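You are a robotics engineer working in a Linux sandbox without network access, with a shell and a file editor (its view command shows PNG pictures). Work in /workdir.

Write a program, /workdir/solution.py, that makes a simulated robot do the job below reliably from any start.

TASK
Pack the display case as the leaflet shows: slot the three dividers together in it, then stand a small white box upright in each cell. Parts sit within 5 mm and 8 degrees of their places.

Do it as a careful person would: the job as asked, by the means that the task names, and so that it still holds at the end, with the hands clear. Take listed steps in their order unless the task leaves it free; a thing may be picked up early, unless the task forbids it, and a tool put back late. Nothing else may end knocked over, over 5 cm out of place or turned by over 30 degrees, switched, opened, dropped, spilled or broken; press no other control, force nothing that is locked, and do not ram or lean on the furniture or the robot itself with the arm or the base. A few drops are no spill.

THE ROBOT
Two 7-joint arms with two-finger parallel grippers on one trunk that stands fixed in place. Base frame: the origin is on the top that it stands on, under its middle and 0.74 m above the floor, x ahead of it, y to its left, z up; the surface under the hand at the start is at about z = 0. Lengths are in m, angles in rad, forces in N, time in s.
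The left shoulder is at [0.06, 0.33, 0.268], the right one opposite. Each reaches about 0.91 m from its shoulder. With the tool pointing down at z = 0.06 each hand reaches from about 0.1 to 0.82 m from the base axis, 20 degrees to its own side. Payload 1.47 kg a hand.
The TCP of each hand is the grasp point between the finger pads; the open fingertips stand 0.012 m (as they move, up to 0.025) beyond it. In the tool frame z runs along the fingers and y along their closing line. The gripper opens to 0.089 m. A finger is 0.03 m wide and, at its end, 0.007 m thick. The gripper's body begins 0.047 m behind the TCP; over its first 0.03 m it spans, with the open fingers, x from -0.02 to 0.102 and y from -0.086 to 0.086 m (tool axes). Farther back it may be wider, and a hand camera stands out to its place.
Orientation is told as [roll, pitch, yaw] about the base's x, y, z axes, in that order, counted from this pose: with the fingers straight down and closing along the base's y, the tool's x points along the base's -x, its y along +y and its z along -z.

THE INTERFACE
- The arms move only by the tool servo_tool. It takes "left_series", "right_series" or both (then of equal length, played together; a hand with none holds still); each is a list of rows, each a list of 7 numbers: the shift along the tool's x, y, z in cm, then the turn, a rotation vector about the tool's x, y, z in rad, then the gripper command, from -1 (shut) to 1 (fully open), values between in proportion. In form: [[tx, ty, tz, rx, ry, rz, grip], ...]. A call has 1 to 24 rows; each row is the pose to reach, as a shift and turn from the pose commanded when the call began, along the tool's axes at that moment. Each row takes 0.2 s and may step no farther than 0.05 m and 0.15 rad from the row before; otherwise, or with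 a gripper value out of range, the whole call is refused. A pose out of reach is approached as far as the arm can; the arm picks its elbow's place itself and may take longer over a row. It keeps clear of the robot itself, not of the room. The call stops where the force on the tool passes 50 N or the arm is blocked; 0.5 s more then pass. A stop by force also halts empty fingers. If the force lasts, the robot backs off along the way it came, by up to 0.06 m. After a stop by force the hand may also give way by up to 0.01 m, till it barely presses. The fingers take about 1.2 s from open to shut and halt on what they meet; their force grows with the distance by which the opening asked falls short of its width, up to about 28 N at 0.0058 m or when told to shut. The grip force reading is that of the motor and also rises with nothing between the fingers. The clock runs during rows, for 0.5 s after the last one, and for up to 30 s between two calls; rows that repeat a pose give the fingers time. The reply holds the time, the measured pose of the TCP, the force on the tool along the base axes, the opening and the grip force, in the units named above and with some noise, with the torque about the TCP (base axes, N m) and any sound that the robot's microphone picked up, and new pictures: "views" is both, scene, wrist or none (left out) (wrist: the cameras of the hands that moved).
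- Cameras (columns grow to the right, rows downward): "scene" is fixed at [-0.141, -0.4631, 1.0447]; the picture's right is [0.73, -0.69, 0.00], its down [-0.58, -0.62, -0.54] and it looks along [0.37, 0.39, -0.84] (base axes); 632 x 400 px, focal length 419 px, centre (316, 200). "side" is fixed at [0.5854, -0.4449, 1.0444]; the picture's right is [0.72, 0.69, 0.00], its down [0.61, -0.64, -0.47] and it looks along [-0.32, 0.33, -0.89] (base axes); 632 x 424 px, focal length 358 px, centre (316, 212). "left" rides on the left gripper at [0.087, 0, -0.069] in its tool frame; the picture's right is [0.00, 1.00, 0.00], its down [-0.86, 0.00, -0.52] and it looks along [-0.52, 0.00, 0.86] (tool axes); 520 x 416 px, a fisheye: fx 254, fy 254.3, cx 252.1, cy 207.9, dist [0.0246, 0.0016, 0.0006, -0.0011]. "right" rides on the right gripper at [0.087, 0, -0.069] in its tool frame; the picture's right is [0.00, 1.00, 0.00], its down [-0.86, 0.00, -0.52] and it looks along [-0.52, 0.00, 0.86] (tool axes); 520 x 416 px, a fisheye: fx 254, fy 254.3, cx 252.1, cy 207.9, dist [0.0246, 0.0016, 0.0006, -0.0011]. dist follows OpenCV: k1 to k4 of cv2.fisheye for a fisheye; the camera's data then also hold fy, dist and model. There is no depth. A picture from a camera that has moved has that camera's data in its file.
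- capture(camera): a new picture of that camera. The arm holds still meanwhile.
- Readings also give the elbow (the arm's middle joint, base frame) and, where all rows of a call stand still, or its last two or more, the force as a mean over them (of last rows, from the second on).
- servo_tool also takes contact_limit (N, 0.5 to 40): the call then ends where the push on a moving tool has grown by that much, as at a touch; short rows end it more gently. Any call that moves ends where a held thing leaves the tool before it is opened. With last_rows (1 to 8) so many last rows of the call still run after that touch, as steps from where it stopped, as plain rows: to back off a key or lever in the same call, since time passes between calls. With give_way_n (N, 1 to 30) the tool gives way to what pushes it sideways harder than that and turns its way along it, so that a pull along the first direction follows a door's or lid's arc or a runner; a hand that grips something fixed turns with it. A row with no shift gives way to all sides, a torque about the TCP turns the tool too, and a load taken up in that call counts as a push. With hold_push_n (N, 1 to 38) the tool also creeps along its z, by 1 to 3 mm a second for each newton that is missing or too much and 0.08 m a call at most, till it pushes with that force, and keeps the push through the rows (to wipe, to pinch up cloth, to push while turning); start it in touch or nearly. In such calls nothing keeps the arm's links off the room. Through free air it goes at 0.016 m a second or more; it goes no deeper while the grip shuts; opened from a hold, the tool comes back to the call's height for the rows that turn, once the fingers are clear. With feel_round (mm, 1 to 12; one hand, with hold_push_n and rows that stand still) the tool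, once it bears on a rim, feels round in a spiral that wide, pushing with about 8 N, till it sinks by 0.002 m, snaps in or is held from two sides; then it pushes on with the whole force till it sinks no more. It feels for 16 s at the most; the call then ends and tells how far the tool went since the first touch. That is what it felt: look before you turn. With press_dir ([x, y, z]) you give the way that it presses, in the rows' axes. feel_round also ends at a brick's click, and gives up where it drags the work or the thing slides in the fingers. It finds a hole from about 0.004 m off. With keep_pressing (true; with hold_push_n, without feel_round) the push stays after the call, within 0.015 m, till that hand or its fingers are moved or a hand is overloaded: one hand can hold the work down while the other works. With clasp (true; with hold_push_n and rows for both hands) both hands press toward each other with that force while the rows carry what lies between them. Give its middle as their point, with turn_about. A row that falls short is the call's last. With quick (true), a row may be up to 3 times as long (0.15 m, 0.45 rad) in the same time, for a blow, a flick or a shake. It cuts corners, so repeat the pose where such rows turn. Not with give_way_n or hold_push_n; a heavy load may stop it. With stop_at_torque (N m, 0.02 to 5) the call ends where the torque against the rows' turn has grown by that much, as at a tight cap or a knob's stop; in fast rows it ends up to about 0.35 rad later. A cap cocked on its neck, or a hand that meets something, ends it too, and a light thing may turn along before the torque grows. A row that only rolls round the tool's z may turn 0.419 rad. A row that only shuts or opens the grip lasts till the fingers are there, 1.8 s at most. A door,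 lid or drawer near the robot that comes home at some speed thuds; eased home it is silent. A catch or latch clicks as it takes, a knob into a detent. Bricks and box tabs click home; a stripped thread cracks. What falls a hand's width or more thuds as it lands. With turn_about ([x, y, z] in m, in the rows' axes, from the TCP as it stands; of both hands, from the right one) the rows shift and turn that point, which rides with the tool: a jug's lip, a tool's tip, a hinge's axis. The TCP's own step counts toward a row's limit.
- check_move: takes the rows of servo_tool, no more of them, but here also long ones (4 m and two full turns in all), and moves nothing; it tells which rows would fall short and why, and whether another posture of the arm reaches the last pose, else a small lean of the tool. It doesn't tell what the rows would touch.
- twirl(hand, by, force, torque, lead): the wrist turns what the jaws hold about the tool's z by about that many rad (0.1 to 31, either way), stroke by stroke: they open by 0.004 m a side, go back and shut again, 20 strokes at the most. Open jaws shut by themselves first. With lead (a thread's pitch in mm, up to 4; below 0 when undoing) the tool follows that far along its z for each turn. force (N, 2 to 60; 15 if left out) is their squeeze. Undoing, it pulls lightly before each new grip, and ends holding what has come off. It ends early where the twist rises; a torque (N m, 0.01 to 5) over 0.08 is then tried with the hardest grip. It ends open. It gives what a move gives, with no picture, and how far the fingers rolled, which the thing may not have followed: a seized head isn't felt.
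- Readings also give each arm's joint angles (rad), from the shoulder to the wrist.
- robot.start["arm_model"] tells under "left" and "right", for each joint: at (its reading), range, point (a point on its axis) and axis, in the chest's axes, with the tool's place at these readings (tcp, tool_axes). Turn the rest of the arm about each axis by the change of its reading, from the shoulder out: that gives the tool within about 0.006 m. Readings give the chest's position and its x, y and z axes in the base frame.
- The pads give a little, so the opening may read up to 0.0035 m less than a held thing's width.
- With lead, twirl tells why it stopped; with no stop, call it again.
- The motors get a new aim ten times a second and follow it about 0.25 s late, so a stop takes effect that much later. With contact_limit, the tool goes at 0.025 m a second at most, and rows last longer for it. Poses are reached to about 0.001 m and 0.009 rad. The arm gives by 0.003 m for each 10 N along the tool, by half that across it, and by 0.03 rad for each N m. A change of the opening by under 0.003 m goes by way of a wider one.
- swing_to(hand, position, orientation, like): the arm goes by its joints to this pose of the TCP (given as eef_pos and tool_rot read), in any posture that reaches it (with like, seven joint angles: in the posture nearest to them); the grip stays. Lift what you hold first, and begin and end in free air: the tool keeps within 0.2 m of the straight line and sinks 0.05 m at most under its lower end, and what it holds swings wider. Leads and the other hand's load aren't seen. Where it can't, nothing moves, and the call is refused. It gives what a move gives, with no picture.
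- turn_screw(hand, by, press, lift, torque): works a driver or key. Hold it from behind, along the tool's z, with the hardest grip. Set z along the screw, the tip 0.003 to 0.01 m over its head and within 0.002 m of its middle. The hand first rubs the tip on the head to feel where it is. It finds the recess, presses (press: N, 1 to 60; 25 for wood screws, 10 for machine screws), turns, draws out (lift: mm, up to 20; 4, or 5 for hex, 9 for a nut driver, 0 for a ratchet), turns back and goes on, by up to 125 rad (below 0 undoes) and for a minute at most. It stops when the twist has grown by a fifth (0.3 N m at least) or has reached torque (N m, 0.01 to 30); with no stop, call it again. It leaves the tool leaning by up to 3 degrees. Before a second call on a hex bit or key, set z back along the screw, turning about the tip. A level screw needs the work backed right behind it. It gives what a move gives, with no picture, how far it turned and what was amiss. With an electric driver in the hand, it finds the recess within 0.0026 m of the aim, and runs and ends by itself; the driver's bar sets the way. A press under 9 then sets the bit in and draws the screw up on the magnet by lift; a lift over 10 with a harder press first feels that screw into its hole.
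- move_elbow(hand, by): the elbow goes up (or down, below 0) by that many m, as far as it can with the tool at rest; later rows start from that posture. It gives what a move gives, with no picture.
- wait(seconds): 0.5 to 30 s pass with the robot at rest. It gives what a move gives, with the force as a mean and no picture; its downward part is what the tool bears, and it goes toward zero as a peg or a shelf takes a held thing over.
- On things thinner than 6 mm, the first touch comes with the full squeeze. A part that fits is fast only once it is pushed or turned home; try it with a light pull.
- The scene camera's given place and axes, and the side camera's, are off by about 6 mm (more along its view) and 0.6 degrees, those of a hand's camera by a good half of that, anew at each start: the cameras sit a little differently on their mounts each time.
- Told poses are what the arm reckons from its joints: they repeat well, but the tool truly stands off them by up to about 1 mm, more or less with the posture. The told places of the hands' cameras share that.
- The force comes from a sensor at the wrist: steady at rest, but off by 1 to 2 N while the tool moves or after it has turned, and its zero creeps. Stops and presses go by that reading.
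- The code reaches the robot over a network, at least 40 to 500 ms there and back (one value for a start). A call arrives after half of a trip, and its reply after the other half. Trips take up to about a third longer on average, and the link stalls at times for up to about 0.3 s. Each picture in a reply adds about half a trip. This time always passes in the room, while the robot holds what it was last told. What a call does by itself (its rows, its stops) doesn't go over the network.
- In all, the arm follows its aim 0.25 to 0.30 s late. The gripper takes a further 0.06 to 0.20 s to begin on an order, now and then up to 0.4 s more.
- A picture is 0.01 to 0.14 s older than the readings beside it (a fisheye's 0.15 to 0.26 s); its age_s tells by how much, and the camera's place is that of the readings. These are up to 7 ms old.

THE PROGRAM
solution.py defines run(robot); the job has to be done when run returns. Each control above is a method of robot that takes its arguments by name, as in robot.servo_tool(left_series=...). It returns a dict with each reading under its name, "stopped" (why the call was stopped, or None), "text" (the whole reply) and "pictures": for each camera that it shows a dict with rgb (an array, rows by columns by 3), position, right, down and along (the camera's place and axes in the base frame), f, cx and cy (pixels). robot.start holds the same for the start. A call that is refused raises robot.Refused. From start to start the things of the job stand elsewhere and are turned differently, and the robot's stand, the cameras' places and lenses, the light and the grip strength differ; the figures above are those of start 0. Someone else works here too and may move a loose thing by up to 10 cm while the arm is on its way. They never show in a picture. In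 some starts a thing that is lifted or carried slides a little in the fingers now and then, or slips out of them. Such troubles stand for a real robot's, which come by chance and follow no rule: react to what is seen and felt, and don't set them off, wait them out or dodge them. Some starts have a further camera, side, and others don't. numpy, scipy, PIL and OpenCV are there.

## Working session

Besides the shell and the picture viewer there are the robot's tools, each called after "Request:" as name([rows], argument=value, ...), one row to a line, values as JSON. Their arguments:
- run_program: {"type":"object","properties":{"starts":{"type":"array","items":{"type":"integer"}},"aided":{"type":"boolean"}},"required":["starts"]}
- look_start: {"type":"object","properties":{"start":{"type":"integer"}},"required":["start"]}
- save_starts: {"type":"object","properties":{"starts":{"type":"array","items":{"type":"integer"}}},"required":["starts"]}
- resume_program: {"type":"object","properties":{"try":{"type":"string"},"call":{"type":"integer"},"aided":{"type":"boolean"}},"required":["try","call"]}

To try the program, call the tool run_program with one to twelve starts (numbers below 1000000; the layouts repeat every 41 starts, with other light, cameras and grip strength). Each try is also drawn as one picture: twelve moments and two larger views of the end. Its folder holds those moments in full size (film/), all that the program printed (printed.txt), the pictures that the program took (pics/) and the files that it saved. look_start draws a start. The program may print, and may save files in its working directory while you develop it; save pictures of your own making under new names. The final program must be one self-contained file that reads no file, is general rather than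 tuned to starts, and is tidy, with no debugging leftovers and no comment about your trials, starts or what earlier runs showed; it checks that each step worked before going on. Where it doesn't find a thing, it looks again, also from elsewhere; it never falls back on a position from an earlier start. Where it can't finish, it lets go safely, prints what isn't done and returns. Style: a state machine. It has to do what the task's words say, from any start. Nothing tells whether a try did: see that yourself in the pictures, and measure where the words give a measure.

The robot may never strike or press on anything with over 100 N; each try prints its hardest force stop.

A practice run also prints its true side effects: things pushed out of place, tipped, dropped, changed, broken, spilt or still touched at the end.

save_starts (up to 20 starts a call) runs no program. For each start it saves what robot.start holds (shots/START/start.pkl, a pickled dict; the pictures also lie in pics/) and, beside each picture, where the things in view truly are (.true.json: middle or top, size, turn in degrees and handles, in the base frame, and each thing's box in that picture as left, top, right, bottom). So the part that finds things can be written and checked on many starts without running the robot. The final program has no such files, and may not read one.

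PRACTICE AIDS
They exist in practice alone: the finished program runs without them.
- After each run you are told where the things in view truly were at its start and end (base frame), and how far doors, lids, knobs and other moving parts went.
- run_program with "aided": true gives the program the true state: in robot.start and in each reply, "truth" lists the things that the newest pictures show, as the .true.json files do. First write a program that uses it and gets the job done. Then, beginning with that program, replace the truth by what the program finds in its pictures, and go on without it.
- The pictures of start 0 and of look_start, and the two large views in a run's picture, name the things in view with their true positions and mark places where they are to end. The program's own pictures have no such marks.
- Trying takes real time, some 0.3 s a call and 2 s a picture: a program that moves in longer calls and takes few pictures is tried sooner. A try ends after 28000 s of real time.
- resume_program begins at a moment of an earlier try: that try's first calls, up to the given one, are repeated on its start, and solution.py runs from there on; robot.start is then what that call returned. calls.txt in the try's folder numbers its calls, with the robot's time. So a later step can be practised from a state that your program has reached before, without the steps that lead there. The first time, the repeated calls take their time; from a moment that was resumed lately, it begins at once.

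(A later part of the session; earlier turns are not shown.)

```bash
cd /workdir/dev; wc -l p*.py; cat p5_job.py | sed -n 1,520p
```

```text
   189 p1_geometry.py
   261 p2_arm.py
   229 p3_plan.py
   237 p3b_rescue.py
   519 p4_vision.py
   184 p4b_fallen.py
   749 p5_job.py
   445 p5_job_v3.py
   470 p5_job_v4.py
    18 probe.py
  3301 total


# ------------------------------------------------------------------------------ the job

SURVEYS = ([(angle, 0.36, 0.42, 0.3) for angle in (1.1, 0.45, -0.2, -0.85)],
           [(angle, 0.27, 0.44, 0.1) for angle in (1.5, 0.7, -0.1, -0.9)],
           [(angle, 0.42, 0.46, 0.5) for angle in (0.9, 0.4, -0.1, -0.6)])
# Turn of the hand, its lean, the camera's distance, and the point of the case that it looks at.
CALIBRATION_VIEWS = ((-1.9, 0, 0.20, (0, 0)), (-0.9, 0.4, 0.25, (0.04, 0)), (0, 0, 0.19, (-0.04, 0)),
                     (0.9, -0.15, 0.30, (0, 0)), (1.9, 0.15, 0.21, (0, 0)))
ROUND_VIEWS = ((-1.5, -0.2), (0, 0.75), (1.5, -0.2), (0, -0.2), (-0.9, 0.65), (0.9, 0.65), (0, 0.3), (-1.5, 0.1),
               (1.5, 0.1), (0, 1.0))
CAMERA_SPREADS = np.array([0.003, 0.003, 0.005, 0.007, 0.007, 0.007, 0.003])
LOOKOUT_HEIGHT = 0.23   # clear of a box that has landed on top of the dividers
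SHOWING_HEIGHT = 0.30
TOUCH = 4               # N
INSERTION_FORCE = 7     # N
LEAST_RATING = 0.3      # of a part that is seen from near by
MOST_MISSES = 12
MOST_SETBACKS = 30
MOST_STEPS = 500


@dataclass(eq=False)
class Place:
    """Where a part belongs; `pose` is in the frame of the case, whose y points away from the robot."""
    name: str
    kind: str
    pose: np.ndarray
    part: Thing = None


def packing_order():
    def place(name, kind, x=0.0, y=0.0, yaw=0.0):
        return Place(name, kind, upright((x, y, CARD + (SIZES[kind][2] - SIZES["case"][2]) / 2), yaw))

    rows = {"far": ROW_PITCH, "near": -ROW_PITCH, "middle": 0}
    columns = {"left": -COLUMN_PITCH / 2, "right": COLUMN_PITCH / 2}
    return ([place("the short divider", "short divider", yaw=np.pi / 2)]
            + [place(f"the {row} long divider", "long divider", y=rows[row] / 2) for row in ("far", "near")]
            + [place(f"the {row} {column} box", "box", columns[column], rows[row]) for row in rows for column in columns])


def sits_at(part, pose, proud):
    """Whether the part is at `pose`, either end first, or up to `proud` above it."""
    offset = inverse(pose) @ part.pose
    askew = max(tilt_of(offset), abs(wrap(yaw_of(offset), np.pi)))
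    return np.linalg.norm(offset[:2, 3]) < 0.007 and -0.004 < offset[2, 3] < proud and askew < 0.1


class Aiming:
    """Learns from where a part is stopped how far the aim at its place is off."""

    def __init__(self, place, goal):
        """`goal` is the part's pose in the frame of the case."""
        self.errors = lattice(np.arange(-18, 19), np.arange(-12, 13)) * 0.0005
        self.odds = (1 + np.sum((self.errors / (0.003, 0.002)) ** 2, axis=1)) ** -2
        # How far short it stops if it is too far toward its +x, +y, -x or -y.
        if place.kind == "box":
            beyond = carry(goal, np.r_[np.eye(3)[:2], -np.eye(3)[:2]] * (COLUMN_PITCH, ROW_PITCH, 0))
            self.ledges = np.where((np.abs(beyond) > np.array(SIZES["case"]) / 2).any(axis=1), 0.077, 0.088)
        else:
            self.ledges = np.array([0.078, 0.042, 0.078, 0.042])

    def shortfalls(self, aim):
        off = self.errors + aim
        return ((np.c_[off, -off] > 0.0012) * self.ledges).max(axis=1)

    def best(self):
        return max(self.errors, key=lambda aim: self.odds[self.shortfalls(aim) == 0].sum())

    def learn(self, aim, shortfall):
        expected = self.shortfalls(aim)
        self.odds *= np.where(expected == 0, 0.002, 0.1 + np.exp(-((expected - shortfall) / 0.008) ** 2))


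class Job:
    """The state machine. Each state is a method that does one step, checks it and returns the next state."""

    def __init__(self, robot):
        readings = dict(robot.start)
        self.robot = robot
        self.arms = [Arm(robot, name, readings) for name in ("right", "left")]
        self.arms[1].other, self.arms[0].other = self.arms
        self.bench = Bench(self.arms)
        self.places = packing_order()
        self.views = []
        self.surveys = self.setbacks = self.misses = 0
        self.calibrated = False
        self.barred = set()     # ways to take or bring a part that have failed since the last one was packed
        self.put_off = set()    # fallen parts that wait till there is more room round them
        self.doubted = set()    # places that were felt a second time
        self.place = self.part = self.transfer = self.aiming = self.remedy = None

    def run(self):
        state = self.raise_hands
        for _ in range(MOST_STEPS):
            try:
                state = state()
            except (Setback, self.robot.Refused) as setback:
                print(f"Setback: {setback}")
                self.setbacks += 1
                state = self.recover
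            if state == self.finish or self.setbacks == MOST_SETBACKS:
                break
        self.finish()

    # states: getting to know the bench

    def raise_hands(self):
        for arm in self.arms:
            arm.move(at_height(arm.aim, max(SWING_HEIGHT + 0.01, arm.aim[2, 3])))
        for arm in sorted(self.arms, key=lambda arm: -abs(arm.pose[1, 3])):
            arm.swing(arm.parking)
        return self.survey

    def survey(self):
        self.views = []
        for arm in (self.arm, self.arm.other):
            self.use(arm)
            arm.asked_opening = FULL_OPENING
            for viewpoint in SURVEYS[self.surveys % len(SURVEYS)]:
                if self.travel(arm, arm.outward(*viewpoint)):
                    self.views.append(arm.look())
        self.surveys += 1
        return self.find_parts if self.calibrated else self.find_case

    def find_case(self):
        self.bench.things = [thing for _, thing in find("case", self.views, [], 1)]
        self.bench.things += [thing for _, thing in find("leaflet", self.views, self.bench.things, 1, 0.65)]
        if len(self.bench.things) < 2 and self.surveys < len(SURVEYS):
            return self.survey
        return self.calibrate_cameras if self.bench.case else self.finish

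    def calibrate_cameras(self):
        for arm in (self.arm, self.arm.other):
            self.use(arm)
            self.views += self.look_at_case(arm)
            views = [view for view in self.views if view.arm is arm]
            if not views or calibrate(views, self.bench.case, self.bench.things, CAMERA_SPREADS) < 80:
                raise Setback(f"the {arm.name} camera does not show the rim of the case well enough")
        self.calibrated = True
        return self.find_parts

    def find_parts(self):
        things = self.bench.things
        if not self.bench.stand:
            for _, self.bench.stand in find("stand", self.views, things, 1, 0.45):
                things += [Thing(kind, self.bench.stand.pose @ frame((0, y, 0))) for kind, y in STAND_SLOTS]
        for kind in PARTS:
            if kind in self.missing and (self.bench.stand or kind == "box"):
                things += [thing for _, thing in find(kind, self.views, things, self.missing.count(kind))]
        return self.find_fallen if self.missing and self.part else self.take_stock

    def take_stock(self):
        return self.survey if self.missing and self.surveys < len(SURVEYS) else self.choose

    # states: fetching a part

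    def choose(self):
        """Picks the part and the grasp for the next place, so that the later places can be served as well."""
        places = [place for place in self.places if not place.part]
        if not places:
            return self.inspect
        self.place = places[0]
        loose = self.bench.all(self.place.kind, packed=False)
        if not loose:
            return self.survey if self.surveys < len(SURVEYS) else self.finish
        parts = [part for part in loose if not part.astray]
        self.transfer = parts and self.best_transfer(parts, places)
        for self.part in loose:
            if self.part.astray and not (self.transfer and self.part in self.put_off):
                return self.examine
        if not self.transfer:
            self.barred.clear()
            raise Setback(f"no arm can bring {self.place.name}")
        self.part = self.transfer.part
        return self.approach

    def approach(self):
        transfer, part = self.transfer, self.part
        self.use(transfer.arm)
        self.barred.add(transfer.key)
        self.arm.asked_opening = approach_opening(part)
        if not self.travel(self.arm, lifted(part, part.pose) @ transfer.grasp):
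            return self.choose
        self.spot_part(0.012)
        return self.grip if self.rehearse() else self.choose

    def grip(self):
        arm, part, grasp = self.arm, self.part, self.transfer.grasp
        arm.move(shifted(part.pose @ grasp, 0.05 * UP))
        self.spot_part(0.005 if part.kind == "box" else 0.008)
        if not arm.move(shifted(part.pose @ grasp, 0.04 * UP), part.pose @ grasp, step=0.005, contact_limit=5):
            raise Setback(f"the fingers did not get down round the {part.kind}")
        arm.settle(part.pose @ grasp)
        arm.set_opening(0)
        view = arm.look()
        arm.hold = Hold(part, inverse(upright(part.middle, yaw_of(view.tool @ inverse(grasp)))) @ view.tool)
        self.check_grip()
        arm.hold.watch(view)
        self.barred.discard(self.transfer.key)
        return self.lift

    def lift(self):
        self.raise_part()
        self.check_hold()
        return self.bring

    def bring(self):
        if not self.travel(self.arm, lifted(self.part, self.transfer.goal) @ self.arm.hold.grasp):
            self.check_grip()
            self.barred.add(self.arm)
            raise Setback(f"the {self.arm.name} arm finds no way to carry the {self.part.kind}")
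        self.aiming, self.misses = Aiming(self.place, inverse(self.bench.case.pose) @ self.transfer.goal), 0
        return self.align if self.transfer.packs else self.set_down

    def set_down(self):
        """Stands the held box on the bench, for another grasp."""
        self.check_hold()
        self.arm.move(shifted(self.transfer.goal, 0.03 * UP) @ self.arm.hold.grasp, step=0.015)
        self.check_grip()
        self.let_go(self.arm)
        self.part.pose = self.transfer.goal
        return self.choose

    # states: packing it

    def align(self):
        """Holds the part level just above its place."""
        self.check_hold()
        self.arm.move(self.hovering(self.transfer.goal) @ self.arm.hold.grasp, step=0.015)
        self.check_hold()
        return self.insert

    def insert(self):
        """Lowers the part gently; where it meets something, it is lifted again for a better aim."""
        arm, aim = self.arm, self.aiming.best()
        goal = self.transfer.goal @ frame((*aim, 0))
        stages = [self.hovering(goal), shifted(goal, 0.094 * UP), shifted(goal, 0.05 * UP)]
        if self.part.kind == "box" and self.misses > 1:
            stages[1:2] = self.corner_first(goal)
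        for stage in stages:
            if not arm.move(stage @ arm.hold.grasp, step=0.003, contact_limit=INSERTION_FORCE):
                break
            arm.settle(stage @ arm.hold.grasp)
        else:
            seat = goal @ arm.hold.grasp
            arm.move(shifted(seat, self.last_height(seat) * UP), step=0.003, contact_limit=INSERTION_FORCE)
        self.check_hold()
        shortfall = self.part.middle[2] - goal[2, 3]
        if shortfall < (0.05 if self.part.kind == "box" else 0.03):
            return self.release
        self.aiming.learn(aim, shortfall)
        self.misses += 1
        arm.move(at_height(arm.aim, (self.hovering(goal) @ arm.hold.grasp)[2, 3]), step=0.01)
        if self.misses == MOST_MISSES:
            raise Setback(f"{self.place.name} does not go in")
        return self.insert

    def release(self):
        self.arm.set_opening(self.arm.opening + 0.011)
        self.arm.hold = None
        return self.press

    def press(self):
        """Pushes the part home with the shut fingers, and feels how high its top then stands."""
        arm, part, goal = self.arm, self.part, self.transfer.goal
        touch = goal @ frame((0, 0.0035, 0)) @ self.transfer.grasp
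        tips = carry(touch, lattice((-FINGER_WIDTH / 2, FINGER_WIDTH / 2), [0], [fingertip(0)]))
        touch = shifted(touch, (goal[2, 3] + part.half[2] - tips[:, 2].min()) * UP)
        above = shifted(touch, (max(0, part.middle[2] - goal[2, 3]) + 0.008) * UP)
        arm.move(at_height(arm.aim, above[2, 3] + 0.004), step=0.01)
        arm.set_opening(0)
        if arm.opening < 0.001:
            arm.move(above, shifted(touch, -0.007 * UP), step=0.002, contact_limit=INSERTION_FORCE)
        excess = arm.pose[2, 3] - touch[2, 3]
        if abs(excess) > 0.003:
            raise Setback(f"the top of {self.place.name} is {1000 * excess:.0f} mm off its height")
        part.pose, part.packed, part.astray, self.place.part = goal, True, False, part
        self.barred.clear()
        self.surveys = 0
        arm.withdraw()
        return self.choose

    def inspect(self):
        """Looks whether each box shows its striped top in its cell; one that does not is felt again."""
        self.arm.asked_opening = FULL_OPENING
        views = self.look_round(self.bench.case.middle + 0.08 * UP, 2, 0.22)
        for self.place in self.places:
            self.part = self.place.part
            if self.part.kind == "box" and self.place not in self.doubted:
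                if sum(mark.response is stripe for view in views for mark, _ in sight(view, self.part, 0.005, [])) < 6:
                    self.doubted.add(self.place)
                    self.part.packed, self.place.part = False, None
                    return self.revisit
        return self.finish

    def revisit(self):
        """Takes a hand over a part that seems to be in its place, to press it."""
        part = self.part
        ways = [(arm, grasp, cost) for arm in self.arms for grasp, cost in grasps(part, PICKING_OFFSETS)]
        self.transfer = self.bench.cheapest_transfer(part, self.goal_of(self.place), ways, self.barred)
        if self.transfer:
            self.use(self.transfer.arm)
            self.barred.add(self.transfer.key)
            if self.travel(self.arm, lifted(part, self.transfer.goal) @ self.transfer.grasp):
                return self.press
        raise Setback(f"no hand gets over {self.place.name}")

    # states: finding a lost part

    def recover(self):
        """Gets the hands clear. A part that is still held is measured anew, any other is looked for."""
        for arm in self.arms:
            if not arm.holds:
                self.let_go(arm)
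        if self.arm.holds:
            self.raise_part()
            return self.remeasure_case if self.misses == MOST_MISSES else self.show
        if not self.calibrated:
            return self.survey
        return self.search if self.part in self.bench.things and not self.part.packed else self.take_stock

    def search(self):
        """Looks from high up at where the part was last known, and forgets what no longer stands there."""
        hand = self.arm.pose[:2, 3]
        back = (self.part.middle[:2] - hand) / 2
        target = np.r_[hand + unit(back) * min(np.linalg.norm(back), 0.12), 0.03]
        self.arm.asked_opening = FULL_OPENING
        self.bench.things.remove(self.part)
        self.views, self.surveys = self.look_round(target, 2, 0.40), 0
        for box in self.bench.all("box", packed=False):
            if self.views and not box.astray and np.linalg.norm(box.middle - target) < 0.2:
                if likeness("box", np.array([(*box.middle[:2], yaw_of(box.pose))]), self.views, [])[0] < 0.3:
                    self.bench.things.remove(box)
        return self.find_fallen

    def find_fallen(self):
        """Seeks a missing part, however it lies, in the latest views."""
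        if self.part in self.bench.things or self.part.kind not in self.missing:
            self.part = Thing(self.missing[0], np.eye(4))
        found = [self.finder(pair).search() for pair in zip(self.views, self.views[1:])]
        pose, rating = max(found, key=lambda result: result[1], default=(None, 0))
        if rating < LEAST_RATING / 2:
            return self.take_stock
        self.part.pose, self.part.astray = pose, True
        self.bench.things.append(self.part)
        return self.examine

    def examine(self):
        """Measures from near by how the part lies."""
        part, views = self.part, []
        for arm in sorted(self.arms, key=lambda arm: np.linalg.norm(arm.shoulder - part.middle) - 0.15 * (arm is self.arm)):
            if len(views) < 3:
                self.use(arm)
                arm.asked_opening = FULL_OPENING
                views += self.look_round(part.middle, 4, 0.30)
        pose, rating = self.finder(views).search() if views else (None, 0)
        if rating < LEAST_RATING:
            self.bench.things.remove(part)
            return self.take_stock
        expected, part.pose = part.pose, pose
        return self.judge if apart(expected, pose)[0] < 0.08 else self.examine

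    def judge(self):
        """Tells a part that has landed in a place, or stands as it should, from one that has to be rescued."""
        part, vacant = self.part, [place for place in self.places if not place.part]
        for self.place in vacant:
            if self.place.kind == part.kind and sits_at(part, self.goal_of(self.place), 0.02):
                return self.revisit
        self.place = vacant[0]
        stood = standing(part.kind, (*part.middle[:2], yaw_of(part.pose))).pose
        if sits_at(part, stood, 0.004) and self.bench.case.distance(part.middle) > 0:
            part.pose, part.astray = stood, False
        if self.missing and self.surveys < len(SURVEYS):
            return self.find_fallen
        return self.rescue if part.astray and part.kind == self.place.kind else self.choose

    # states: getting a fallen part back

    def rescue(self):
        """Takes the part as it lies if a hand can; else tips it up or drags it to where there is room."""
        part, plans = self.part, Rescue(self.bench, self.part)
        self.remedy = plans.seizure(part.pose, self.barred)
        if self.remedy:
            return self.seize
        in_the_way = self.bench.case.distance(carry(part.pose, part.skin()) * (1, 1, 0.1)).min() < 0
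        if not in_the_way and part not in self.put_off:
            self.put_off.add(part)
            if any(not other.astray for other in self.bench.all(part.kind, packed=False)):
                return self.choose
        self.remedy = plans.tipping(part.pose, self.barred)
        if self.remedy:
            return self.tip_up
        self.remedy = plans.drag(self.barred)
        if self.remedy:
            return self.drag
        if not self.barred:
            print(f"No hand can get at the fallen {part.kind}.")
            return self.finish
        self.barred.clear()
        return self.examine

    def seize(self):
        way, part = self.remedy, self.part
        self.use(way.arm)
        self.barred.add(way.key)
        if not self.come_down(self.arm, part.pose @ way.reach, way.opening):
            return self.rescue
        if way.first:
            self.straddle(way.first)
        self.arm.set_opening(0)
        self.arm.hold = Hold(part, way.grasp)
        self.arm.move(shifted(self.arm.aim, 0.1 * UP), step=0.005, contact_limit=15)
        self.raise_part()
        return self.show

    def tip_up(self):
        """Clamps the lying box between the fingertips of both hands and rolls it onto its foot."""
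        way = self.remedy
        backer, lifter = way.backer, way.backer.other
        self.use(backer)
        self.barred.add((backer, way.turns))
        if not (self.come_down(backer, way.start(False), 0) and self.come_down(lifter, way.start(True), 0)):
            backer.withdraw()
            return self.rescue
        if lifter.move(shifted(lifter.aim, -0.022 * way.hinge[:3, 0]), step=0.001, contact_limit=TOUCH):
            raise Setback("the box is not between the hands")
        for backing, lifting in way.strokes(backer.aim, lifter.pose):
            move_together({backer: backing, lifter: lifting})
        for arm in (lifter, backer):
            arm.withdraw()
        self.part.pose = way.hinge @ frame(rotvec=(0, -np.pi / 2, 0)) @ inverse(way.hinge) @ self.part.pose
        return self.examine

    def drag(self):
        arm, start, end = self.remedy
        self.use(arm)
        if not self.come_down(arm, shifted(start, 0.008 * UP), 0):
            raise Setback(f"the {arm.name} arm does not get to the {self.part.kind}")
        arm.move(shifted(start, -0.02 * UP), step=0.0015, contact_limit=3)
        arm.move(shifted(arm.aim, -0.002 * UP))
        arm.move(shifted(arm.aim, (end - start)[:3, 3]), step=0.005, contact_limit=10)
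        self.part.pose = shifted(self.part.pose, (arm.pose - start)[:3, 3])
        arm.withdraw()
        return self.examine

    def show(self):
        """Holds the part up to the other hand's camera, to measure how it sits in the fingers."""
        arm, part, hold = self.arm, self.part, self.arm.hold
        self.step_aside(arm.other)
        pose = tool_pose((0, 0, 0), 0.5 * arm.side) @ inverse(hold.grasp)
        self.present([shifted(pose, (x, 0.03 * arm.side, SHOWING_HEIGHT) - pose[:3, 3]) for x in (0.33, 0.27, 0.39)])
        arm.other.asked_opening = FULL_OPENING
        views = []
        for distance, turn in itertools.product((0.23, 0.28), (0.9, 0.05, 0.5)):
            pose = view_pose(part.middle, -arm.side * (np.pi / 2 - turn), -0.85, distance)
            if len(views) < 2 and self.travel(arm.other, pose):
                views.append(arm.other.look())
        self.check_grip()
        if views:
            pose, rating = self.finder(views).refine(arm.pose @ hold.possible_poses())
            if rating > LEAST_RATING:
                hold.correct(inverse(arm.pose) @ pose)
        self.transfer = arm not in self.barred and suits_packing(part, hold.grasp) and self.onward(arm, hold.grasp)
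        return self.level if self.transfer else self.hand_over

    def hand_over(self):
        """The other hand takes the part by its top."""
        giver, taker, part = self.arm, self.arm.other, self.part
        plans, given = Rescue(self.bench, part), giver.hold.grasp
        options = sorted(plans.takeovers(given), key=lambda option: option[1] + 10 * (not self.onward(taker, option[0])))
        for taken, _ in options:
            pose = plans.meeting(giver, given, taken)
            if pose is not None:
                break
        else:
            return self.lay_aside
        self.step_aside(taker)
        self.present([pose])
        taker.asked_opening = approach_opening(part)
        waiting = backed_off(part.pose @ taken, STANDOFF)
        if not self.travel(taker, waiting):
            return self.lay_aside
        if taker.move(part.pose @ taken, step=0.004, contact_limit=TOUCH):
            taker.set_opening(0)
        if not taker.grips(width_in(part, taken)):
            taker.set_opening(approach_opening(part))
            taker.move(waiting, step=0.01)
            raise Setback(f"the {taker.name} hand did not get hold of the {part.kind}")
        self.arm, taker.hold, giver.hold = taker, Hold(part, taken), None
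        self.barred -= {giver, taker}
        giver.set_opening(giver.opening + 0.016)
        giver.move(backed_off(giver.aim, STANDOFF), step=0.008)
        self.check_grip()
        return self.show

    def level(self):
        """Turns the part upright and takes note of its pattern, as after an ordinary grip."""
        self.use(self.arm)
        self.check_grip()
        self.present([upright(self.part.middle, yaw_of(self.part.pose))])
        self.arm.hold.watch(self.arm.look())
        return self.bring

    def lay_aside(self):
        """Puts down a part that cannot be passed on, to take it in another way."""
        self.put_down()
        return self.search

    def remeasure_case(self):
        """The free hand looks whether the case has moved."""
        self.misses = 0
        self.step_aside(self.arm)
        self.check_grip()
        self.arm.other.asked_opening = FULL_OPENING
        views, case = self.look_at_case(self.arm.other), self.bench.case
        hiders = [thing for thing in self.bench.things if thing is not case]
```

```bash
cd /workdir/dev; cat p5_job.py | sed -n 521,1000p
```

```text
        trials = [copy.copy(case), *(thing for _, thing in find("case", views, [], 1, 0.2))]
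        if views:
            change = max(trials, key=lambda trial: calibrate(views, trial, hiders, 0 * CAMERA_SPREADS)).pose @ inverse(case.pose)
            for thing in self.bench.packing:
                thing.pose = change @ thing.pose
        return self.show

    def finish(self):
        """The last state: lets go, clears the hands away and tells what is not done."""
        try:
            if self.arm.holds:
                self.put_down()
            for arm in self.arms:
                self.let_go(arm)
            for arm in self.arms:
                self.park(arm)
        except (Setback, self.robot.Refused) as setback:
            print(f"Setback: {setback}")
        undone = [place.name for place in self.places if not place.part]
        print("Not in place: " + ", ".join(undone) + "." if undone else "The case is packed.")

    # moves

    def use(self, arm):
        """One arm works; the other waits behind the bench's edge."""
        self.park(arm.other)
        self.arm = arm

    def park(self, arm):
        if arm.parked:
            return
        if arm.other.parked and not arm.may_swing(arm.aim):
            self.travel(arm, arm.gate_to(arm.aim))
        if not arm.may_swing(arm.aim):
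            self.step_aside(arm)
        if not self.travel(arm, arm.parking):
            raise Setback(f"the {arm.name} arm cannot get out of the way")

    def step_aside(self, arm):
        if not arm.parked:
            self.travel(arm, arm.aside)

    def travel(self, arm, end):
        """Takes the hand, with what it holds, to `end` by a clear way; tells whether it got there."""
        if not np.isfinite(arm.strain(end)):
            return False
        if not arm.hold and arm.may_swing(arm.aim) and arm.may_swing(end) and arm.swing(end):
            return True
        if arm.parked:
            arm.swing(arm.gate_to(end) if arm.other.parked else arm.aside)
        path = next(filter(arm.can_follow, self.routes(arm, arm.aim, end, arm.hold)), None)
        if path is None or not arm.move(*path, step=0.048):
            return False
        if not arm.hold and arm.other.parked and np.abs(arm.elbow_up(end) - arm.joints).max() > 0.35:
            arm.swing(end)
        return True

    def routes(self, arm, start, end, hold):
        """A few clear paths for the hand with what it holds."""
        if hold:
            routes = self.bench.routes(arm, start, end, hold.width, load_balls(hold.part, hold.grasp), [hold.part])
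        else:
            routes = self.bench.routes(arm, start, end, max(arm.opening, arm.asked_opening))
        return itertools.islice(routes, 10)

    def rehearse(self):
        """Asks the robot whether it can make the whole transfer, before anything is touched."""
        part, grasp, goal = self.part, self.transfer.grasp, self.transfer.goal
        high = lifted(part, part.pose) @ grasp
        return any(self.arm.can_follow([part.pose @ grasp, high, *path, goal @ grasp])
                   for path in self.routes(self.arm, high, lifted(part, goal) @ grasp, Hold(part, grasp)))

    def come_down(self, arm, pose, opening):
        """Feels the way down to `pose`; tells whether the arm has a way there at all."""
        high, *lower = way_in(pose)
        arm.asked_opening = opening
        if not (self.travel(arm, high) and arm.can_follow(lower)):
            return False
        arm.set_opening(opening)
        if not arm.move(*lower, step=0.004, contact_limit=TOUCH):
            raise Setback(f"the {arm.name} hand met something on its way to the {self.part.kind}")
        arm.settle(pose)
        return True

    def straddle(self, first):
        """Gets the open fingers round a flat divider, which barely fits: one nudges it, then the other comes down."""
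        arm = self.arm
        arm.move(backed_off(arm.aim, -0.005), step=0.001, contact_limit=2)
        arm.move(backed_off(arm.aim, 0.0004))
        arm.move(arm.aim @ frame((0, -first * 0.011, 0)), step=0.0015, contact_limit=TOUCH)
        unrolled = turned_about((0, first * FULL_OPENING / 2, fingertip(FULL_OPENING)), (-first * SPAN_ROLL, 0, 0))
        arm.move(backed_off(arm.aim @ unrolled, 0.003), step=0.004)
        arm.move(backed_off(arm.aim, -0.006), step=0.001, contact_limit=2)

    def raise_part(self):
        """Lifts the held part straight up to the height at which it is carried."""
        arm = self.arm
        arm.move(shifted(arm.aim, 0.03 * UP), step=0.012)
        self.check_grip()
        high = lifted(self.part, self.part.pose) @ arm.hold.grasp
        if high[2, 3] > arm.aim[2, 3]:
            arm.move(at_height(arm.aim, high[2, 3]))

    def present(self, poses):
        """Takes the held part to the first of the poses that the arm gets to."""
        arrived = any(self.arm.holds and self.travel(self.arm, pose @ self.arm.hold.grasp) for pose in poses)
        self.check_grip()
        if not arrived:
            self.put_down()
            raise Setback(f"the {self.arm.name} arm cannot hold the {self.part.kind} up")

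    def put_down(self):
        """Sets the held part down on a free spot, or else on what is below it."""
        arm = self.arm
        self.step_aside(arm.other)
        pose = arm.pose @ inverse(arm.hold.grasp)
        for spot in self.bench.free_spots(self.part)[::3]:
            if self.travel(arm, lifted(self.part, shifted(pose, spot - pose[:3, 3])) @ arm.hold.grasp):
                break
        self.part.pose = arm.pose @ inverse(arm.hold.grasp)
        self.let_go(arm)

    @staticmethod
    def let_go(arm):
        """Lowers a held part till it rests on something, opens the fingers and draws the hand clear."""
        if arm.holds:
            arm.move(at_height(arm.aim, 0), step=0.004, contact_limit=TOUCH)
        if arm.hold or arm.opening > arm.asked_opening + 0.001:
            arm.set_opening(arm.opening + 0.012)
        arm.hold = None
        arm.withdraw()

    def look_round(self, target, count, distance):
        """Up to `count` views of `target` from different sides."""
        arm, views = self.arm, []
        for turn, lean in ROUND_VIEWS:
            if len(views) < count:
                views += self.look_from(arm, view_pose(target, arm.azimuth(target) + turn, lean, distance), LOOKOUT_HEIGHT)
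        return views

    def look_at_case(self, arm):
        case, views = self.bench.case, []
        for turn, lean, distance, spot in CALIBRATION_VIEWS:
            target = carry(case.pose, (*spot, case.half[2]))
            views += self.look_from(arm, view_pose(target, arm.azimuth(target) + turn, lean, distance), HAND_FLOOR)
        return views

    def look_from(self, arm, pose, floor):
        return [arm.look()] if self.travel(arm, at_height(pose, max(pose[2, 3], floor))) else []

    # checks and measurements

    def check_grip(self):
        arm = self.arm
        if not arm.holds:
            raise Setback(f"the {self.part.kind} is not in the fingers, which stand {1000 * arm.opening:.0f} mm apart")
        self.part.pose = arm.pose @ inverse(arm.hold.grasp)

    def check_hold(self):
        """Takes a picture and finds in it how the part sits in the fingers."""
        view = self.arm.look()
        if self.arm.holds and self.arm.hold.update(view) < 0.5:
            raise Setback(f"the {self.part.kind} has slid in the fingers")
        self.check_grip()

    def spot_part(self, reach):
        """Measures the waiting part from above."""
        part = copy.copy(self.part)
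        marks = measure(part, self.arm.look(), reach, [thing for thing in self.bench.things if thing is not self.part])
        if len(marks) < 7 or (part.kind == "box" and not any(mark.along[1] for mark in marks)):
            raise Setback(f"the {part.kind} is not where it was")
        self.part.pose = part.pose

    def finder(self, views):
        return Finder(self.part.kind, views, self.bench.solids([self.part]), self.bench.case)

    # plans

    @property
    def missing(self):
        """The kind of each part whose whereabouts are not known."""
        needed = [place.kind for place in self.places]
        return [kind for kind in PARTS for _ in range(needed.count(kind) - len(self.bench.all(kind)))]

    def goal_of(self, place):
        return self.bench.case.pose @ place.pose

    def onward(self, arm, grasp):
        """The transfer that takes the part to its place in this grasp, or None."""
        return self.bench.cheapest_transfer(self.part, self.goal_of(self.place), [(arm, grasp, 0)], ())

    def best_transfer(self, parts, places):
        """A transfer for the first of the places; failing that, one that stands a box where both arms reach it."""
        def cheapest(goal):
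            return [self.bench.cheapest_transfer(part, goal, ways, self.barred) for part, ways in zip(parts, pickups)]

        pickups = [self.bench.pickups(part) for part in parts]
        options = [cheapest(self.goal_of(place)) for place in places[:len(parts)]]
        costs = np.array([[option.cost if option else 100 for option in row] for row in options], float)
        costs[0] *= 1.5
        best = options[0][linear_sum_assignment(costs)[1][0]]
        if best or places[0].kind != "box":
            return best
        relays = [option for spot in self.bench.free_spots(parts[0])[:2] for yaw in (0, np.pi / 2)
                  for option in cheapest(standing("box", (*spot[:2], yaw)).pose) if option]
        return min((replace(option, packs=False) for option in relays), key=lambda option: option.cost, default=None)

    def hovering(self, goal):
        """The part's pose over `goal`, clear of all that is in the case."""
        top = max(thing.middle[2] + thing.half[2] for thing in self.bench.packing)
        return at_height(goal, max(top, 0.091) + 0.012 + self.part.half[2])

    def corner_first(self, goal):
        """Poses by which a box enters with the corner by the short divider, and so parts the long ones."""
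        x, _, z = self.part.half
        inward = np.sign((self.bench.case.middle - goal[:3, 3]) @ goal[:3, 0])
        tipped = goal @ turned_about((inward * x, 0, 0.005 - z), (0, inward * 0.11, 0))
        return [shifted(tipped, 0.094 * UP), shifted(tipped, 0.080 * UP), shifted(goal, 0.080 * UP)]

    def last_height(self, seat):
        """How far above `seat` the way down ends: the fingers do not fit in beside a packed box."""
        fingers = placed_balls(seat, hand_balls(2 * self.part.half[1]))
        beside = [box for box in self.bench.all("box", packed=True) if (box.distance(fingers[:, :3]) < fingers[:, 3]).any()]
        lowest = (fingers[:, 2] - fingers[:, 3]).min()
        return max([box.middle[2] + box.half[2] + 0.001 - lowest for box in beside], default=-0.004)


def run(robot):
    Job(robot).run()
```

```bash
cd /workdir/dev; cat p1_geometry.py p2_arm.py
```

```text
"""Packs the display case: short divider, two long dividers, then six boxes, far row first.

Poses are 4 x 4 matrices in the base frame. A part's own frame lies at its middle, with x along
its length, y across its thickness and z up.
"""
import copy
import functools
import itertools
from dataclasses import dataclass, replace

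import cv2
import numpy as np
from scipy import ndimage
from scipy.optimize import least_squares, linear_sum_assignment
from scipy.spatial.transform import Rotation

# ------------------------------------------------------------------------------ sizes (m)

CARD = 0.003
SIZES = {
    "case": (0.247, 0.174, 0.080),
    "short divider": (0.179, CARD, 0.088),
    "long divider": (0.239, CARD, 0.088),
    "stand": (0.239, 0.127, 0.088),     # the three dividers as they wait side by side
    "plate": (0.180, 0.180, 0.008),     # the foot of their stand
    "box": (0.115, 0.050, 0.115),
    "leaflet": (0.420, 0.004, 0.297),
}
PARTS = ("long divider", "short divider", "box")
TAB = 0.006             # by which the short divider's upper half is longer, at each end
ROW_PITCH = 0.057           # from one row of cells to the next
COLUMN_PITCH = 0.122
STAND_SLOTS = (("short divider", -0.062), ("long divider", 0.0), ("long divider", 0.062))
STAND_FLOOR = SIZES["plate"][2]
LEAFLET_LEAN = 0.49         # rad from upright
BOARD_BEHIND_CASE = 0.455   # from the middle of the case to the bench's back board
BENCH_BESIDE_CASE = 0.6     # from there to either end of the bench
BENCH_FRONT = -0.06

FULL_OPENING = 0.089
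FINGER_WIDTH = 0.030
FINGER_THICKNESS = 0.007
WRIST_LENGTH = 0.247        # from the TCP back to the level of the wrist's pitch joint
WRIST_OFFSET = 0.076        # from the tool's axis to that joint
CAMERA_PLACE = np.array([0.087, 0.0, -0.069])

# ------------------------------------------------------------------------------ geometry

UP = np.array([0.0, 0.0, 1.0])
FINGERS_DOWN = np.diag([1.0, -1.0, -1.0, 1.0])


def first_of(items):
    return items[0]


def wrap(angle, period=2 * np.pi):
    return (angle + period / 2) % period - period / 2


def unit(vector):
    return vector / np.maximum(np.linalg.norm(vector, axis=-1, keepdims=True), 1e-12)


def frame(position=(0, 0, 0), rotvec=(0, 0, 0)):
    pose = np.eye(4)
    pose[:3, :3] = cv2.Rodrigues(np.asarray(rotvec, float))[0]
    pose[:3, 3] = position
    return pose


def frames(positions, rotvecs):
    poses = np.tile(np.eye(4), (len(positions), 1, 1))
    poses[:, :3, :3], poses[:, :3, 3] = Rotation.from_rotvec(rotvecs).as_matrix(), positions
    return poses


def upright(position, yaw):
    return frame(position, (0, 0, yaw))


def inverse(pose):
    result = np.eye(4)
    result[:3, :3] = pose[:3, :3].T
    result[:3, 3] = -pose[:3, :3].T @ pose[:3, 3]
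    return result


def carry(pose, points):
    """Points given in the frame `pose`, told in that frame's parent."""
    return np.asarray(points, float) @ pose[:3, :3].T + pose[:3, 3]


def shifted(pose, shift):
    return frame(shift) @ pose


def at_height(pose, z):
    return shifted(pose, UP * (z - pose[2, 3]))


def yaw_of(pose):
    return np.arctan2(pose[1, 0], pose[0, 0])


def tilt_of(pose):
    return np.arccos(np.clip(pose[2, 2], -1, 1))


def heading_of(tool):
    """Where the camera's side of a tool would point if its fingers were swung straight down."""
    return np.arctan2(tool[1, 0] + tool[0, 1], tool[0, 0] - tool[1, 1])


def slant_of(tool):
    return np.pi - tilt_of(tool)


def turned_about(point, rotvec):
    return frame(point, rotvec) @ frame(-np.array(point))


def backed_off(tool, distance):
    return tool @ frame((0, 0, -distance))


def rotvec_of(pose):
    return Rotation.from_matrix(pose[:3, :3]).as_rotvec()


def apart(a, b):
    """Distance and angle between two poses."""
    step = inverse(a) @ b
    return np.linalg.norm(step[:3, 3]), np.linalg.norm(rotvec_of(step))


def between(a, b, share):
    step = inverse(a) @ b
    return a @ frame(step[:3, 3] * share, rotvec_of(step) * share)


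def tool_pose(position, heading, lean=0.0):
    """Fingers down, the camera's side toward `heading`; a positive lean raises the camera."""
    return upright(position, heading) @ frame(rotvec=(0, -lean, 0)) @ FINGERS_DOWN


def camera_pose(picture):
    return np.r_[np.transpose([picture[key] for key in ("right", "down", "along", "position")]), [(0, 0, 0, 1)]]


HALF_TURN = upright((0, 0, 0), np.pi)


@dataclass(eq=False)
class Thing:
    kind: str
    pose: np.ndarray
    packed: bool = False
    astray: bool = False    # it has fallen, and does not stand on the bench or in its stand
    size: tuple = None

    @property
    def half(self):
        return np.array(self.size or SIZES[self.kind]) / 2

    @property
    def middle(self):
        return self.pose[:3, 3]

    def distance(self, points):
        outside = np.abs(carry(inverse(self.pose), points)) - self.half
        return np.linalg.norm(np.maximum(outside, 0), axis=-1) + np.minimum(outside.max(axis=-1), 0)

    def entry(self, eye, rays):
        """After how many of its lengths each ray from `eye` meets the thing, and the axis of that face."""
        start, rays = carry(inverse(self.pose), eye), rays @ self.pose[:3, :3] + 1e-9
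        crossings = np.array([(side * (self.half + 0.0005) - start) / rays for side in (-1, 1)])
        nearer, leaves = crossings.min(axis=0), crossings.max(axis=0).min(axis=-1)
        enters = nearer.max(axis=-1)
        return np.where((enters < leaves) & (leaves > 0), enters, np.inf), nearer.argmax(axis=-1)

    def hides(self, points, eye):
        """Whether the thing stands between `eye` and each of the points."""
        return self.entry(eye, points - eye)[0] < 0.98

    def skin(self):
        """Points spread over the thing, in its own frame."""
        return np.array(list(itertools.product(np.linspace(-1, 1, 7), (-1, 1), (-1, 0, 1)))) * self.half


# ------------------------------------------------------------------------------ the arms

SWING_HEIGHT = 0.37
HAND_FLOOR = 0.19       # the lowest that any part of an empty hand travels


class Setback(Exception):
    """A step did not turn out as planned."""


def fingertip(opening):
    """How far the fingertips stand beyond the TCP; they swing on links 55 mm long."""
    return np.sqrt(0.055 ** 2 - (opening / 2 - 0.009) ** 2) - 0.030


def hand_balls(opening):
    """Balls (x, y, z, radius) in the tool frame that enclose the gripper, its camera and the wrist."""
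    tip = fingertip(opening)
    balls = [(0.087, 0, -0.069, 0.022), (0.055, 0, -0.105, 0.02), (-0.05, 0, -0.11, 0.03),
             (0, 0, -0.09, 0.045), (0, 0, -0.135, 0.05), (0, 0, -0.19, 0.048), (0, 0, -0.25, 0.055)]
    for side in (-1, 1):
        pad = opening / 2 + 0.004
        balls += [(x, side * pad, tip - z, 0.004) for x in (-0.011, 0, 0.011) for z in (0.004, 0.018, 0.032)]
        balls += [(0, side * (pad + 0.011), tip - 0.052, 0.015), (0, side * (pad + 0.018), tip - 0.072, 0.02)]
    return np.array(balls)


def placed_balls(pose, balls):
    return np.c_[carry(pose, balls[:, :3]), balls[:, 3]]


class Arm:
    """One arm: its readings, its kinematics and its moves in base-frame poses."""

    def __init__(self, robot, name, readings):
        self.robot, self.name, self.readings = robot, name, readings
        model = robot.start["arm_model"][name]
        chest = np.array(robot.start["chest position"])
        self.rest = np.array(model["at"])
        self.limits = np.array(model["range"])
        self.points = np.array(model["point"]) + chest
        self.axes = unit(np.array(model["axis"]))
        self.rest_tool = frame(model["tcp"] + chest)
        self.rest_tool[:3, :3] = np.transpose(model["tool_axes"])
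        self.shoulder = self.points[0]
        self.side = np.sign(self.shoulder[1])
        self.other = self.hold = None
        self.aim = self.pose
        self.asked_opening = FULL_OPENING
        self.camera_mount = inverse(self.pose) @ camera_pose(robot.start["pictures"][name])
        self.camera_error = np.zeros(7)     # shift, turn and relative error of the focal length
        self.parking = self.outward(2.15, 0.45, 0.42)
        self.aside = self.outward(0.4, 0.33, 0.43)  # on the way there, clear of the other hand
        self.parked_balls = self.link_balls(self.elbow_up(self.parking))

    def reading(self, what):
        return np.array(self.readings[f"{self.name}_{what}"])

    @property
    def pose(self):
        turn = Rotation.from_euler("xyz", self.reading("tool_rot")).as_rotvec()
        return frame(self.reading("eef_pos"), turn) @ HALF_TURN @ FINGERS_DOWN

    @property
    def joints(self):
        return self.reading("joint angles")

    @property
    def opening(self):
        return float(self.reading("width"))

    @property
    def parked(self):
        return apart(self.pose, self.parking)[0] < 0.02

    @property
    def holds(self):
        return bool(self.hold) and self.grips(self.hold.width)

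    def grips(self, width):
        return max(0.001, width - 0.0045) < self.opening < width + 0.003

    # kinematics

    def links(self, joints):
        """How each link is displaced from its place in the arm model."""
        pose, result = np.eye(4), []
        for point, axis, angle in zip(self.points, self.axes, joints - self.rest):
            turn = frame(rotvec=axis * angle)
            turn[:3, 3] = point - turn[:3, :3] @ point
            pose = pose @ turn
            result.append(pose)
        return np.array(result)

    def skeleton(self, joints):
        """The joints' points and axes, and the tool's pose."""
        links = self.links(joints)
        points = np.einsum("nij,nj->ni", links[:, :3, :3], self.points) + links[:, :3, 3]
        axes = np.einsum("nij,nj->ni", links[:, :3, :3], self.axes)
        return points, axes, links[-1] @ self.rest_tool

    def solve(self, pose, joints):
        """Joint angles near `joints` that put the tool at `pose`, or None."""
        for _ in range(60):
            points, axes, tool = self.skeleton(joints)
            error = np.r_[pose[:3, 3] - tool[:3, 3], 0.3 * rotvec_of(pose @ inverse(tool))]
            if np.linalg.norm(error) < 1e-3:
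                return joints
            jacobian = np.r_[np.cross(axes, tool[:3, 3] - points).T, 0.3 * axes.T]
            for _ in range(2):
                step = jacobian.T @ np.linalg.solve(jacobian @ jacobian.T + 1e-4 * np.eye(6), error)
                at_limit = np.where(step > 0, joints >= self.limits[:, 1], joints <= self.limits[:, 0])
                jacobian = jacobian * ~at_limit
            joints = np.clip(joints + step / max(1.0, np.abs(step).max() / 0.25), *self.limits.T)
        return None

    def azimuth(self, position):
        return np.arctan2(position[1] - self.shoulder[1], position[0] - self.shoulder[0])

    def outward(self, angle, radius, z, lean=0.0):
        """The pose at `radius` from the arm's column, by `angle` to its own side, with the camera outside."""
        heading = self.side * angle
        return tool_pose((*(self.shoulder[:2] + radius * np.array([np.cos(heading), np.sin(heading)])), z), heading, lean)

    def gate_to(self, pose):
        """The pose near `pose` at which a swing from or to the parking place ends."""
        gate = self.outward(np.clip(self.side * self.azimuth(pose[:3, 3]), -1.0, 2.1), 0.33, SWING_HEIGHT + 0.02)
        return gate @ frame(rotvec=(0, 0, -np.clip(self.span_and_roll(pose)[1], -1.5, 1.5)))

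    def span_and_roll(self, pose):
        """With the elbow up: the distance from shoulder to wrist, and the camera's turn from outward."""
        reach = pose[:3, 3] - WRIST_LENGTH * pose[:3, 2] - self.shoulder
        x, y, z = reach @ pose[:3, :3]
        return np.hypot(np.hypot(x, y) - WRIST_OFFSET, z), np.arctan2(y, x)

    def strain(self, pose):
        """0 for an easy pose, growing toward the limits of the arm, infinite beyond them."""
        span, roll = self.span_and_roll(pose)
        shares = np.array([(span - 0.57) / 0.068, (0.19 - span) / 0.062, (abs(roll) - 2.0) / 0.8])
        return np.inf if shares.max() > 1 else np.sum(np.maximum(shares, 0) ** 2)

    def elbow_up(self, pose):
        """The joint angles for `pose` with the elbow high."""
        _, roll = self.span_and_roll(pose)
        azimuth = self.azimuth(pose[:3, 3] - WRIST_LENGTH * pose[:3, 2])
        return self.solve(pose, np.array([-self.side * azimuth, -0.2, 0, 2.1, 0, 1.24, self.side * roll]))

    def link_balls(self, joints):
        """Balls that enclose the column, the upper arm and the forearm; the first three never move."""
        points, axes, _ = self.skeleton(joints)
        axes = -self.side * axes
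        shoulder, upper, elbow, wrist = points[1], points[2], points[3], points[5]
        along = unit(upper - shoulder)
        back = axes[4] * np.sign(axes[4] @ (elbow - wrist))
        balls = [(*shoulder[:2], z, 0.05) for z in (0.05, 0.11, 0.17)]
        balls += [(*(shoulder + along * s), 0.055) for s in (0, 0.13, 0.2)]
        balls += [(*(shoulder + along * s + axes[1] * 0.075), 0.055) for s in (0, 0.06, 0.12)]
        balls += [(*elbow, 0.06), (*(elbow - axes[3] * 0.07), 0.055)]
        balls += [(*(wrist + back * 0.27 - axes[3] * 0.04), 0.055)]
        balls += [(*(wrist + back * s), 0.05) for s in (0, 0.13, 0.2)]
        balls += [(*(wrist + back * s - axes[5] * 0.05), 0.045) for s in (0, 0.07)]
        return np.array(balls)

    def balls(self):
        return np.r_[self.link_balls(self.joints), placed_balls(self.pose, hand_balls(self.opening))]

    # moves

    def rows(self, poses):
        grip = 2 * self.asked_opening / FULL_OPENING - 1
        rows, turn = [], np.zeros(3)
        for pose in poses:
            step = inverse(self.aim) @ pose
            short = rotvec_of(step)
            turn = min(short, short - 2 * np.pi * unit(short), key=lambda option: np.linalg.norm(option - turn))
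            rows.append(np.r_[100 * step[:3, 3], turn, grip].tolist())
        return {f"{self.name}_series": rows}

    def note(self, reply, aim):
        """Takes in a reply; tells whether the tool got to `aim`."""
        self.readings.update(reply)
        distance, angle = apart(aim, self.pose)
        arrived = not reply["stopped"] and distance < 0.005 and angle < 0.04
        self.aim = between(self.pose, aim, 0.7) if arrived else self.pose
        return arrived

    def move(self, *poses, step=0.04, rest=0, **options):
        """Goes through `poses` in straight lines; tells whether the tool got to the last one."""
        path, previous = [], self.aim
        for pose in poses:
            distance, angle = apart(previous, pose)
            count = max(1, int(np.ceil(max(distance / step, angle / min(0.13, 5 * step)))))
            path += [between(previous, pose, (k + 1) / count) for k in range(count)]
            previous = pose
        path += [previous] * rest
        for first in range(0, len(path), 24):
            part = path[first:first + 24]
            if not self.note(self.robot.servo_tool(**self.rows(part), **options), part[-1]):
                return False
        return True

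    def settle(self, pose):
        """Trims away what the tool still lacks of `pose`."""
        for _ in range(3):
            distance, angle = apart(self.pose, pose)
            if distance < 0.0005 and angle < 0.004:
                return
            self.aim = self.pose
            self.move(pose, step=0.01, rest=1)

    def can_follow(self, poses):
        if len(poses) > 24:
            poses = poses[:2] + [poses[round(k)] for k in np.linspace(2, len(poses) - 2, 21)] + poses[-1:]
        return "fall short" not in self.robot.check_move(**self.rows(poses))["text"]

    def may_swing(self, pose):
        """Whether the pose is high and near enough for a swing, whose way is not known exactly."""
        near = np.linalg.norm(pose[:2, 3] - self.shoulder[:2]) < 0.46
        aside = self.side * pose[1, 3] > 0.42
        return pose[2, 3] > SWING_HEIGHT and near and slant_of(pose) < 0.8 and (aside or self.other.parked)

    def swing(self, pose):
        """Goes to `pose` by the joints, ending with the elbow up."""
        angles = Rotation.from_matrix((pose @ FINGERS_DOWN @ HALF_TURN)[:3, :3]).as_euler("xyz")
        joints = self.elbow_up(pose)
        if joints is None:
            return False
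        try:
            reply = self.robot.swing_to(hand=self.name, position=pose[:3, 3].tolist(),
                                        orientation=angles.tolist(), like=joints.tolist())
        except self.robot.Refused:
            return False
        return self.note(reply, pose)

    def set_opening(self, opening):
        self.asked_opening = float(np.clip(opening, 0, FULL_OPENING))
        self.move(self.aim)

    def withdraw(self):
        """Goes back along the fingers and then up, till the hand is clear of what stands on the bench."""
        balls = placed_balls(self.aim, hand_balls(self.opening))
        clear = self.aim[2, 3] + HAND_FLOOR - (balls[:, 2] - balls[:, 3]).min()
        if self.aim[2, 3] < clear - 0.01:
            self.move(backed_off(self.aim, 0.03), step=0.01)
            self.move(at_height(self.aim, max(clear, self.aim[2, 3])), step=0.025)

    def look(self):
        """A picture from the hand's camera, once the arm has come to rest."""
        self.readings.update(self.robot.wait(seconds=0.8))
        return View(self.robot.capture(camera=self.name)["pictures"][self.name], self)


def move_together(paths):
    """Both arms go through their poses ({arm: poses}) in step."""
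    first, second = paths
    reply = first.robot.servo_tool(**first.rows(paths[first]), **second.rows(paths[second]))
    for arm, poses in paths.items():
        arm.note(reply, poses[-1])
    if reply["stopped"]:
        raise Setback("the hands were stopped")
```

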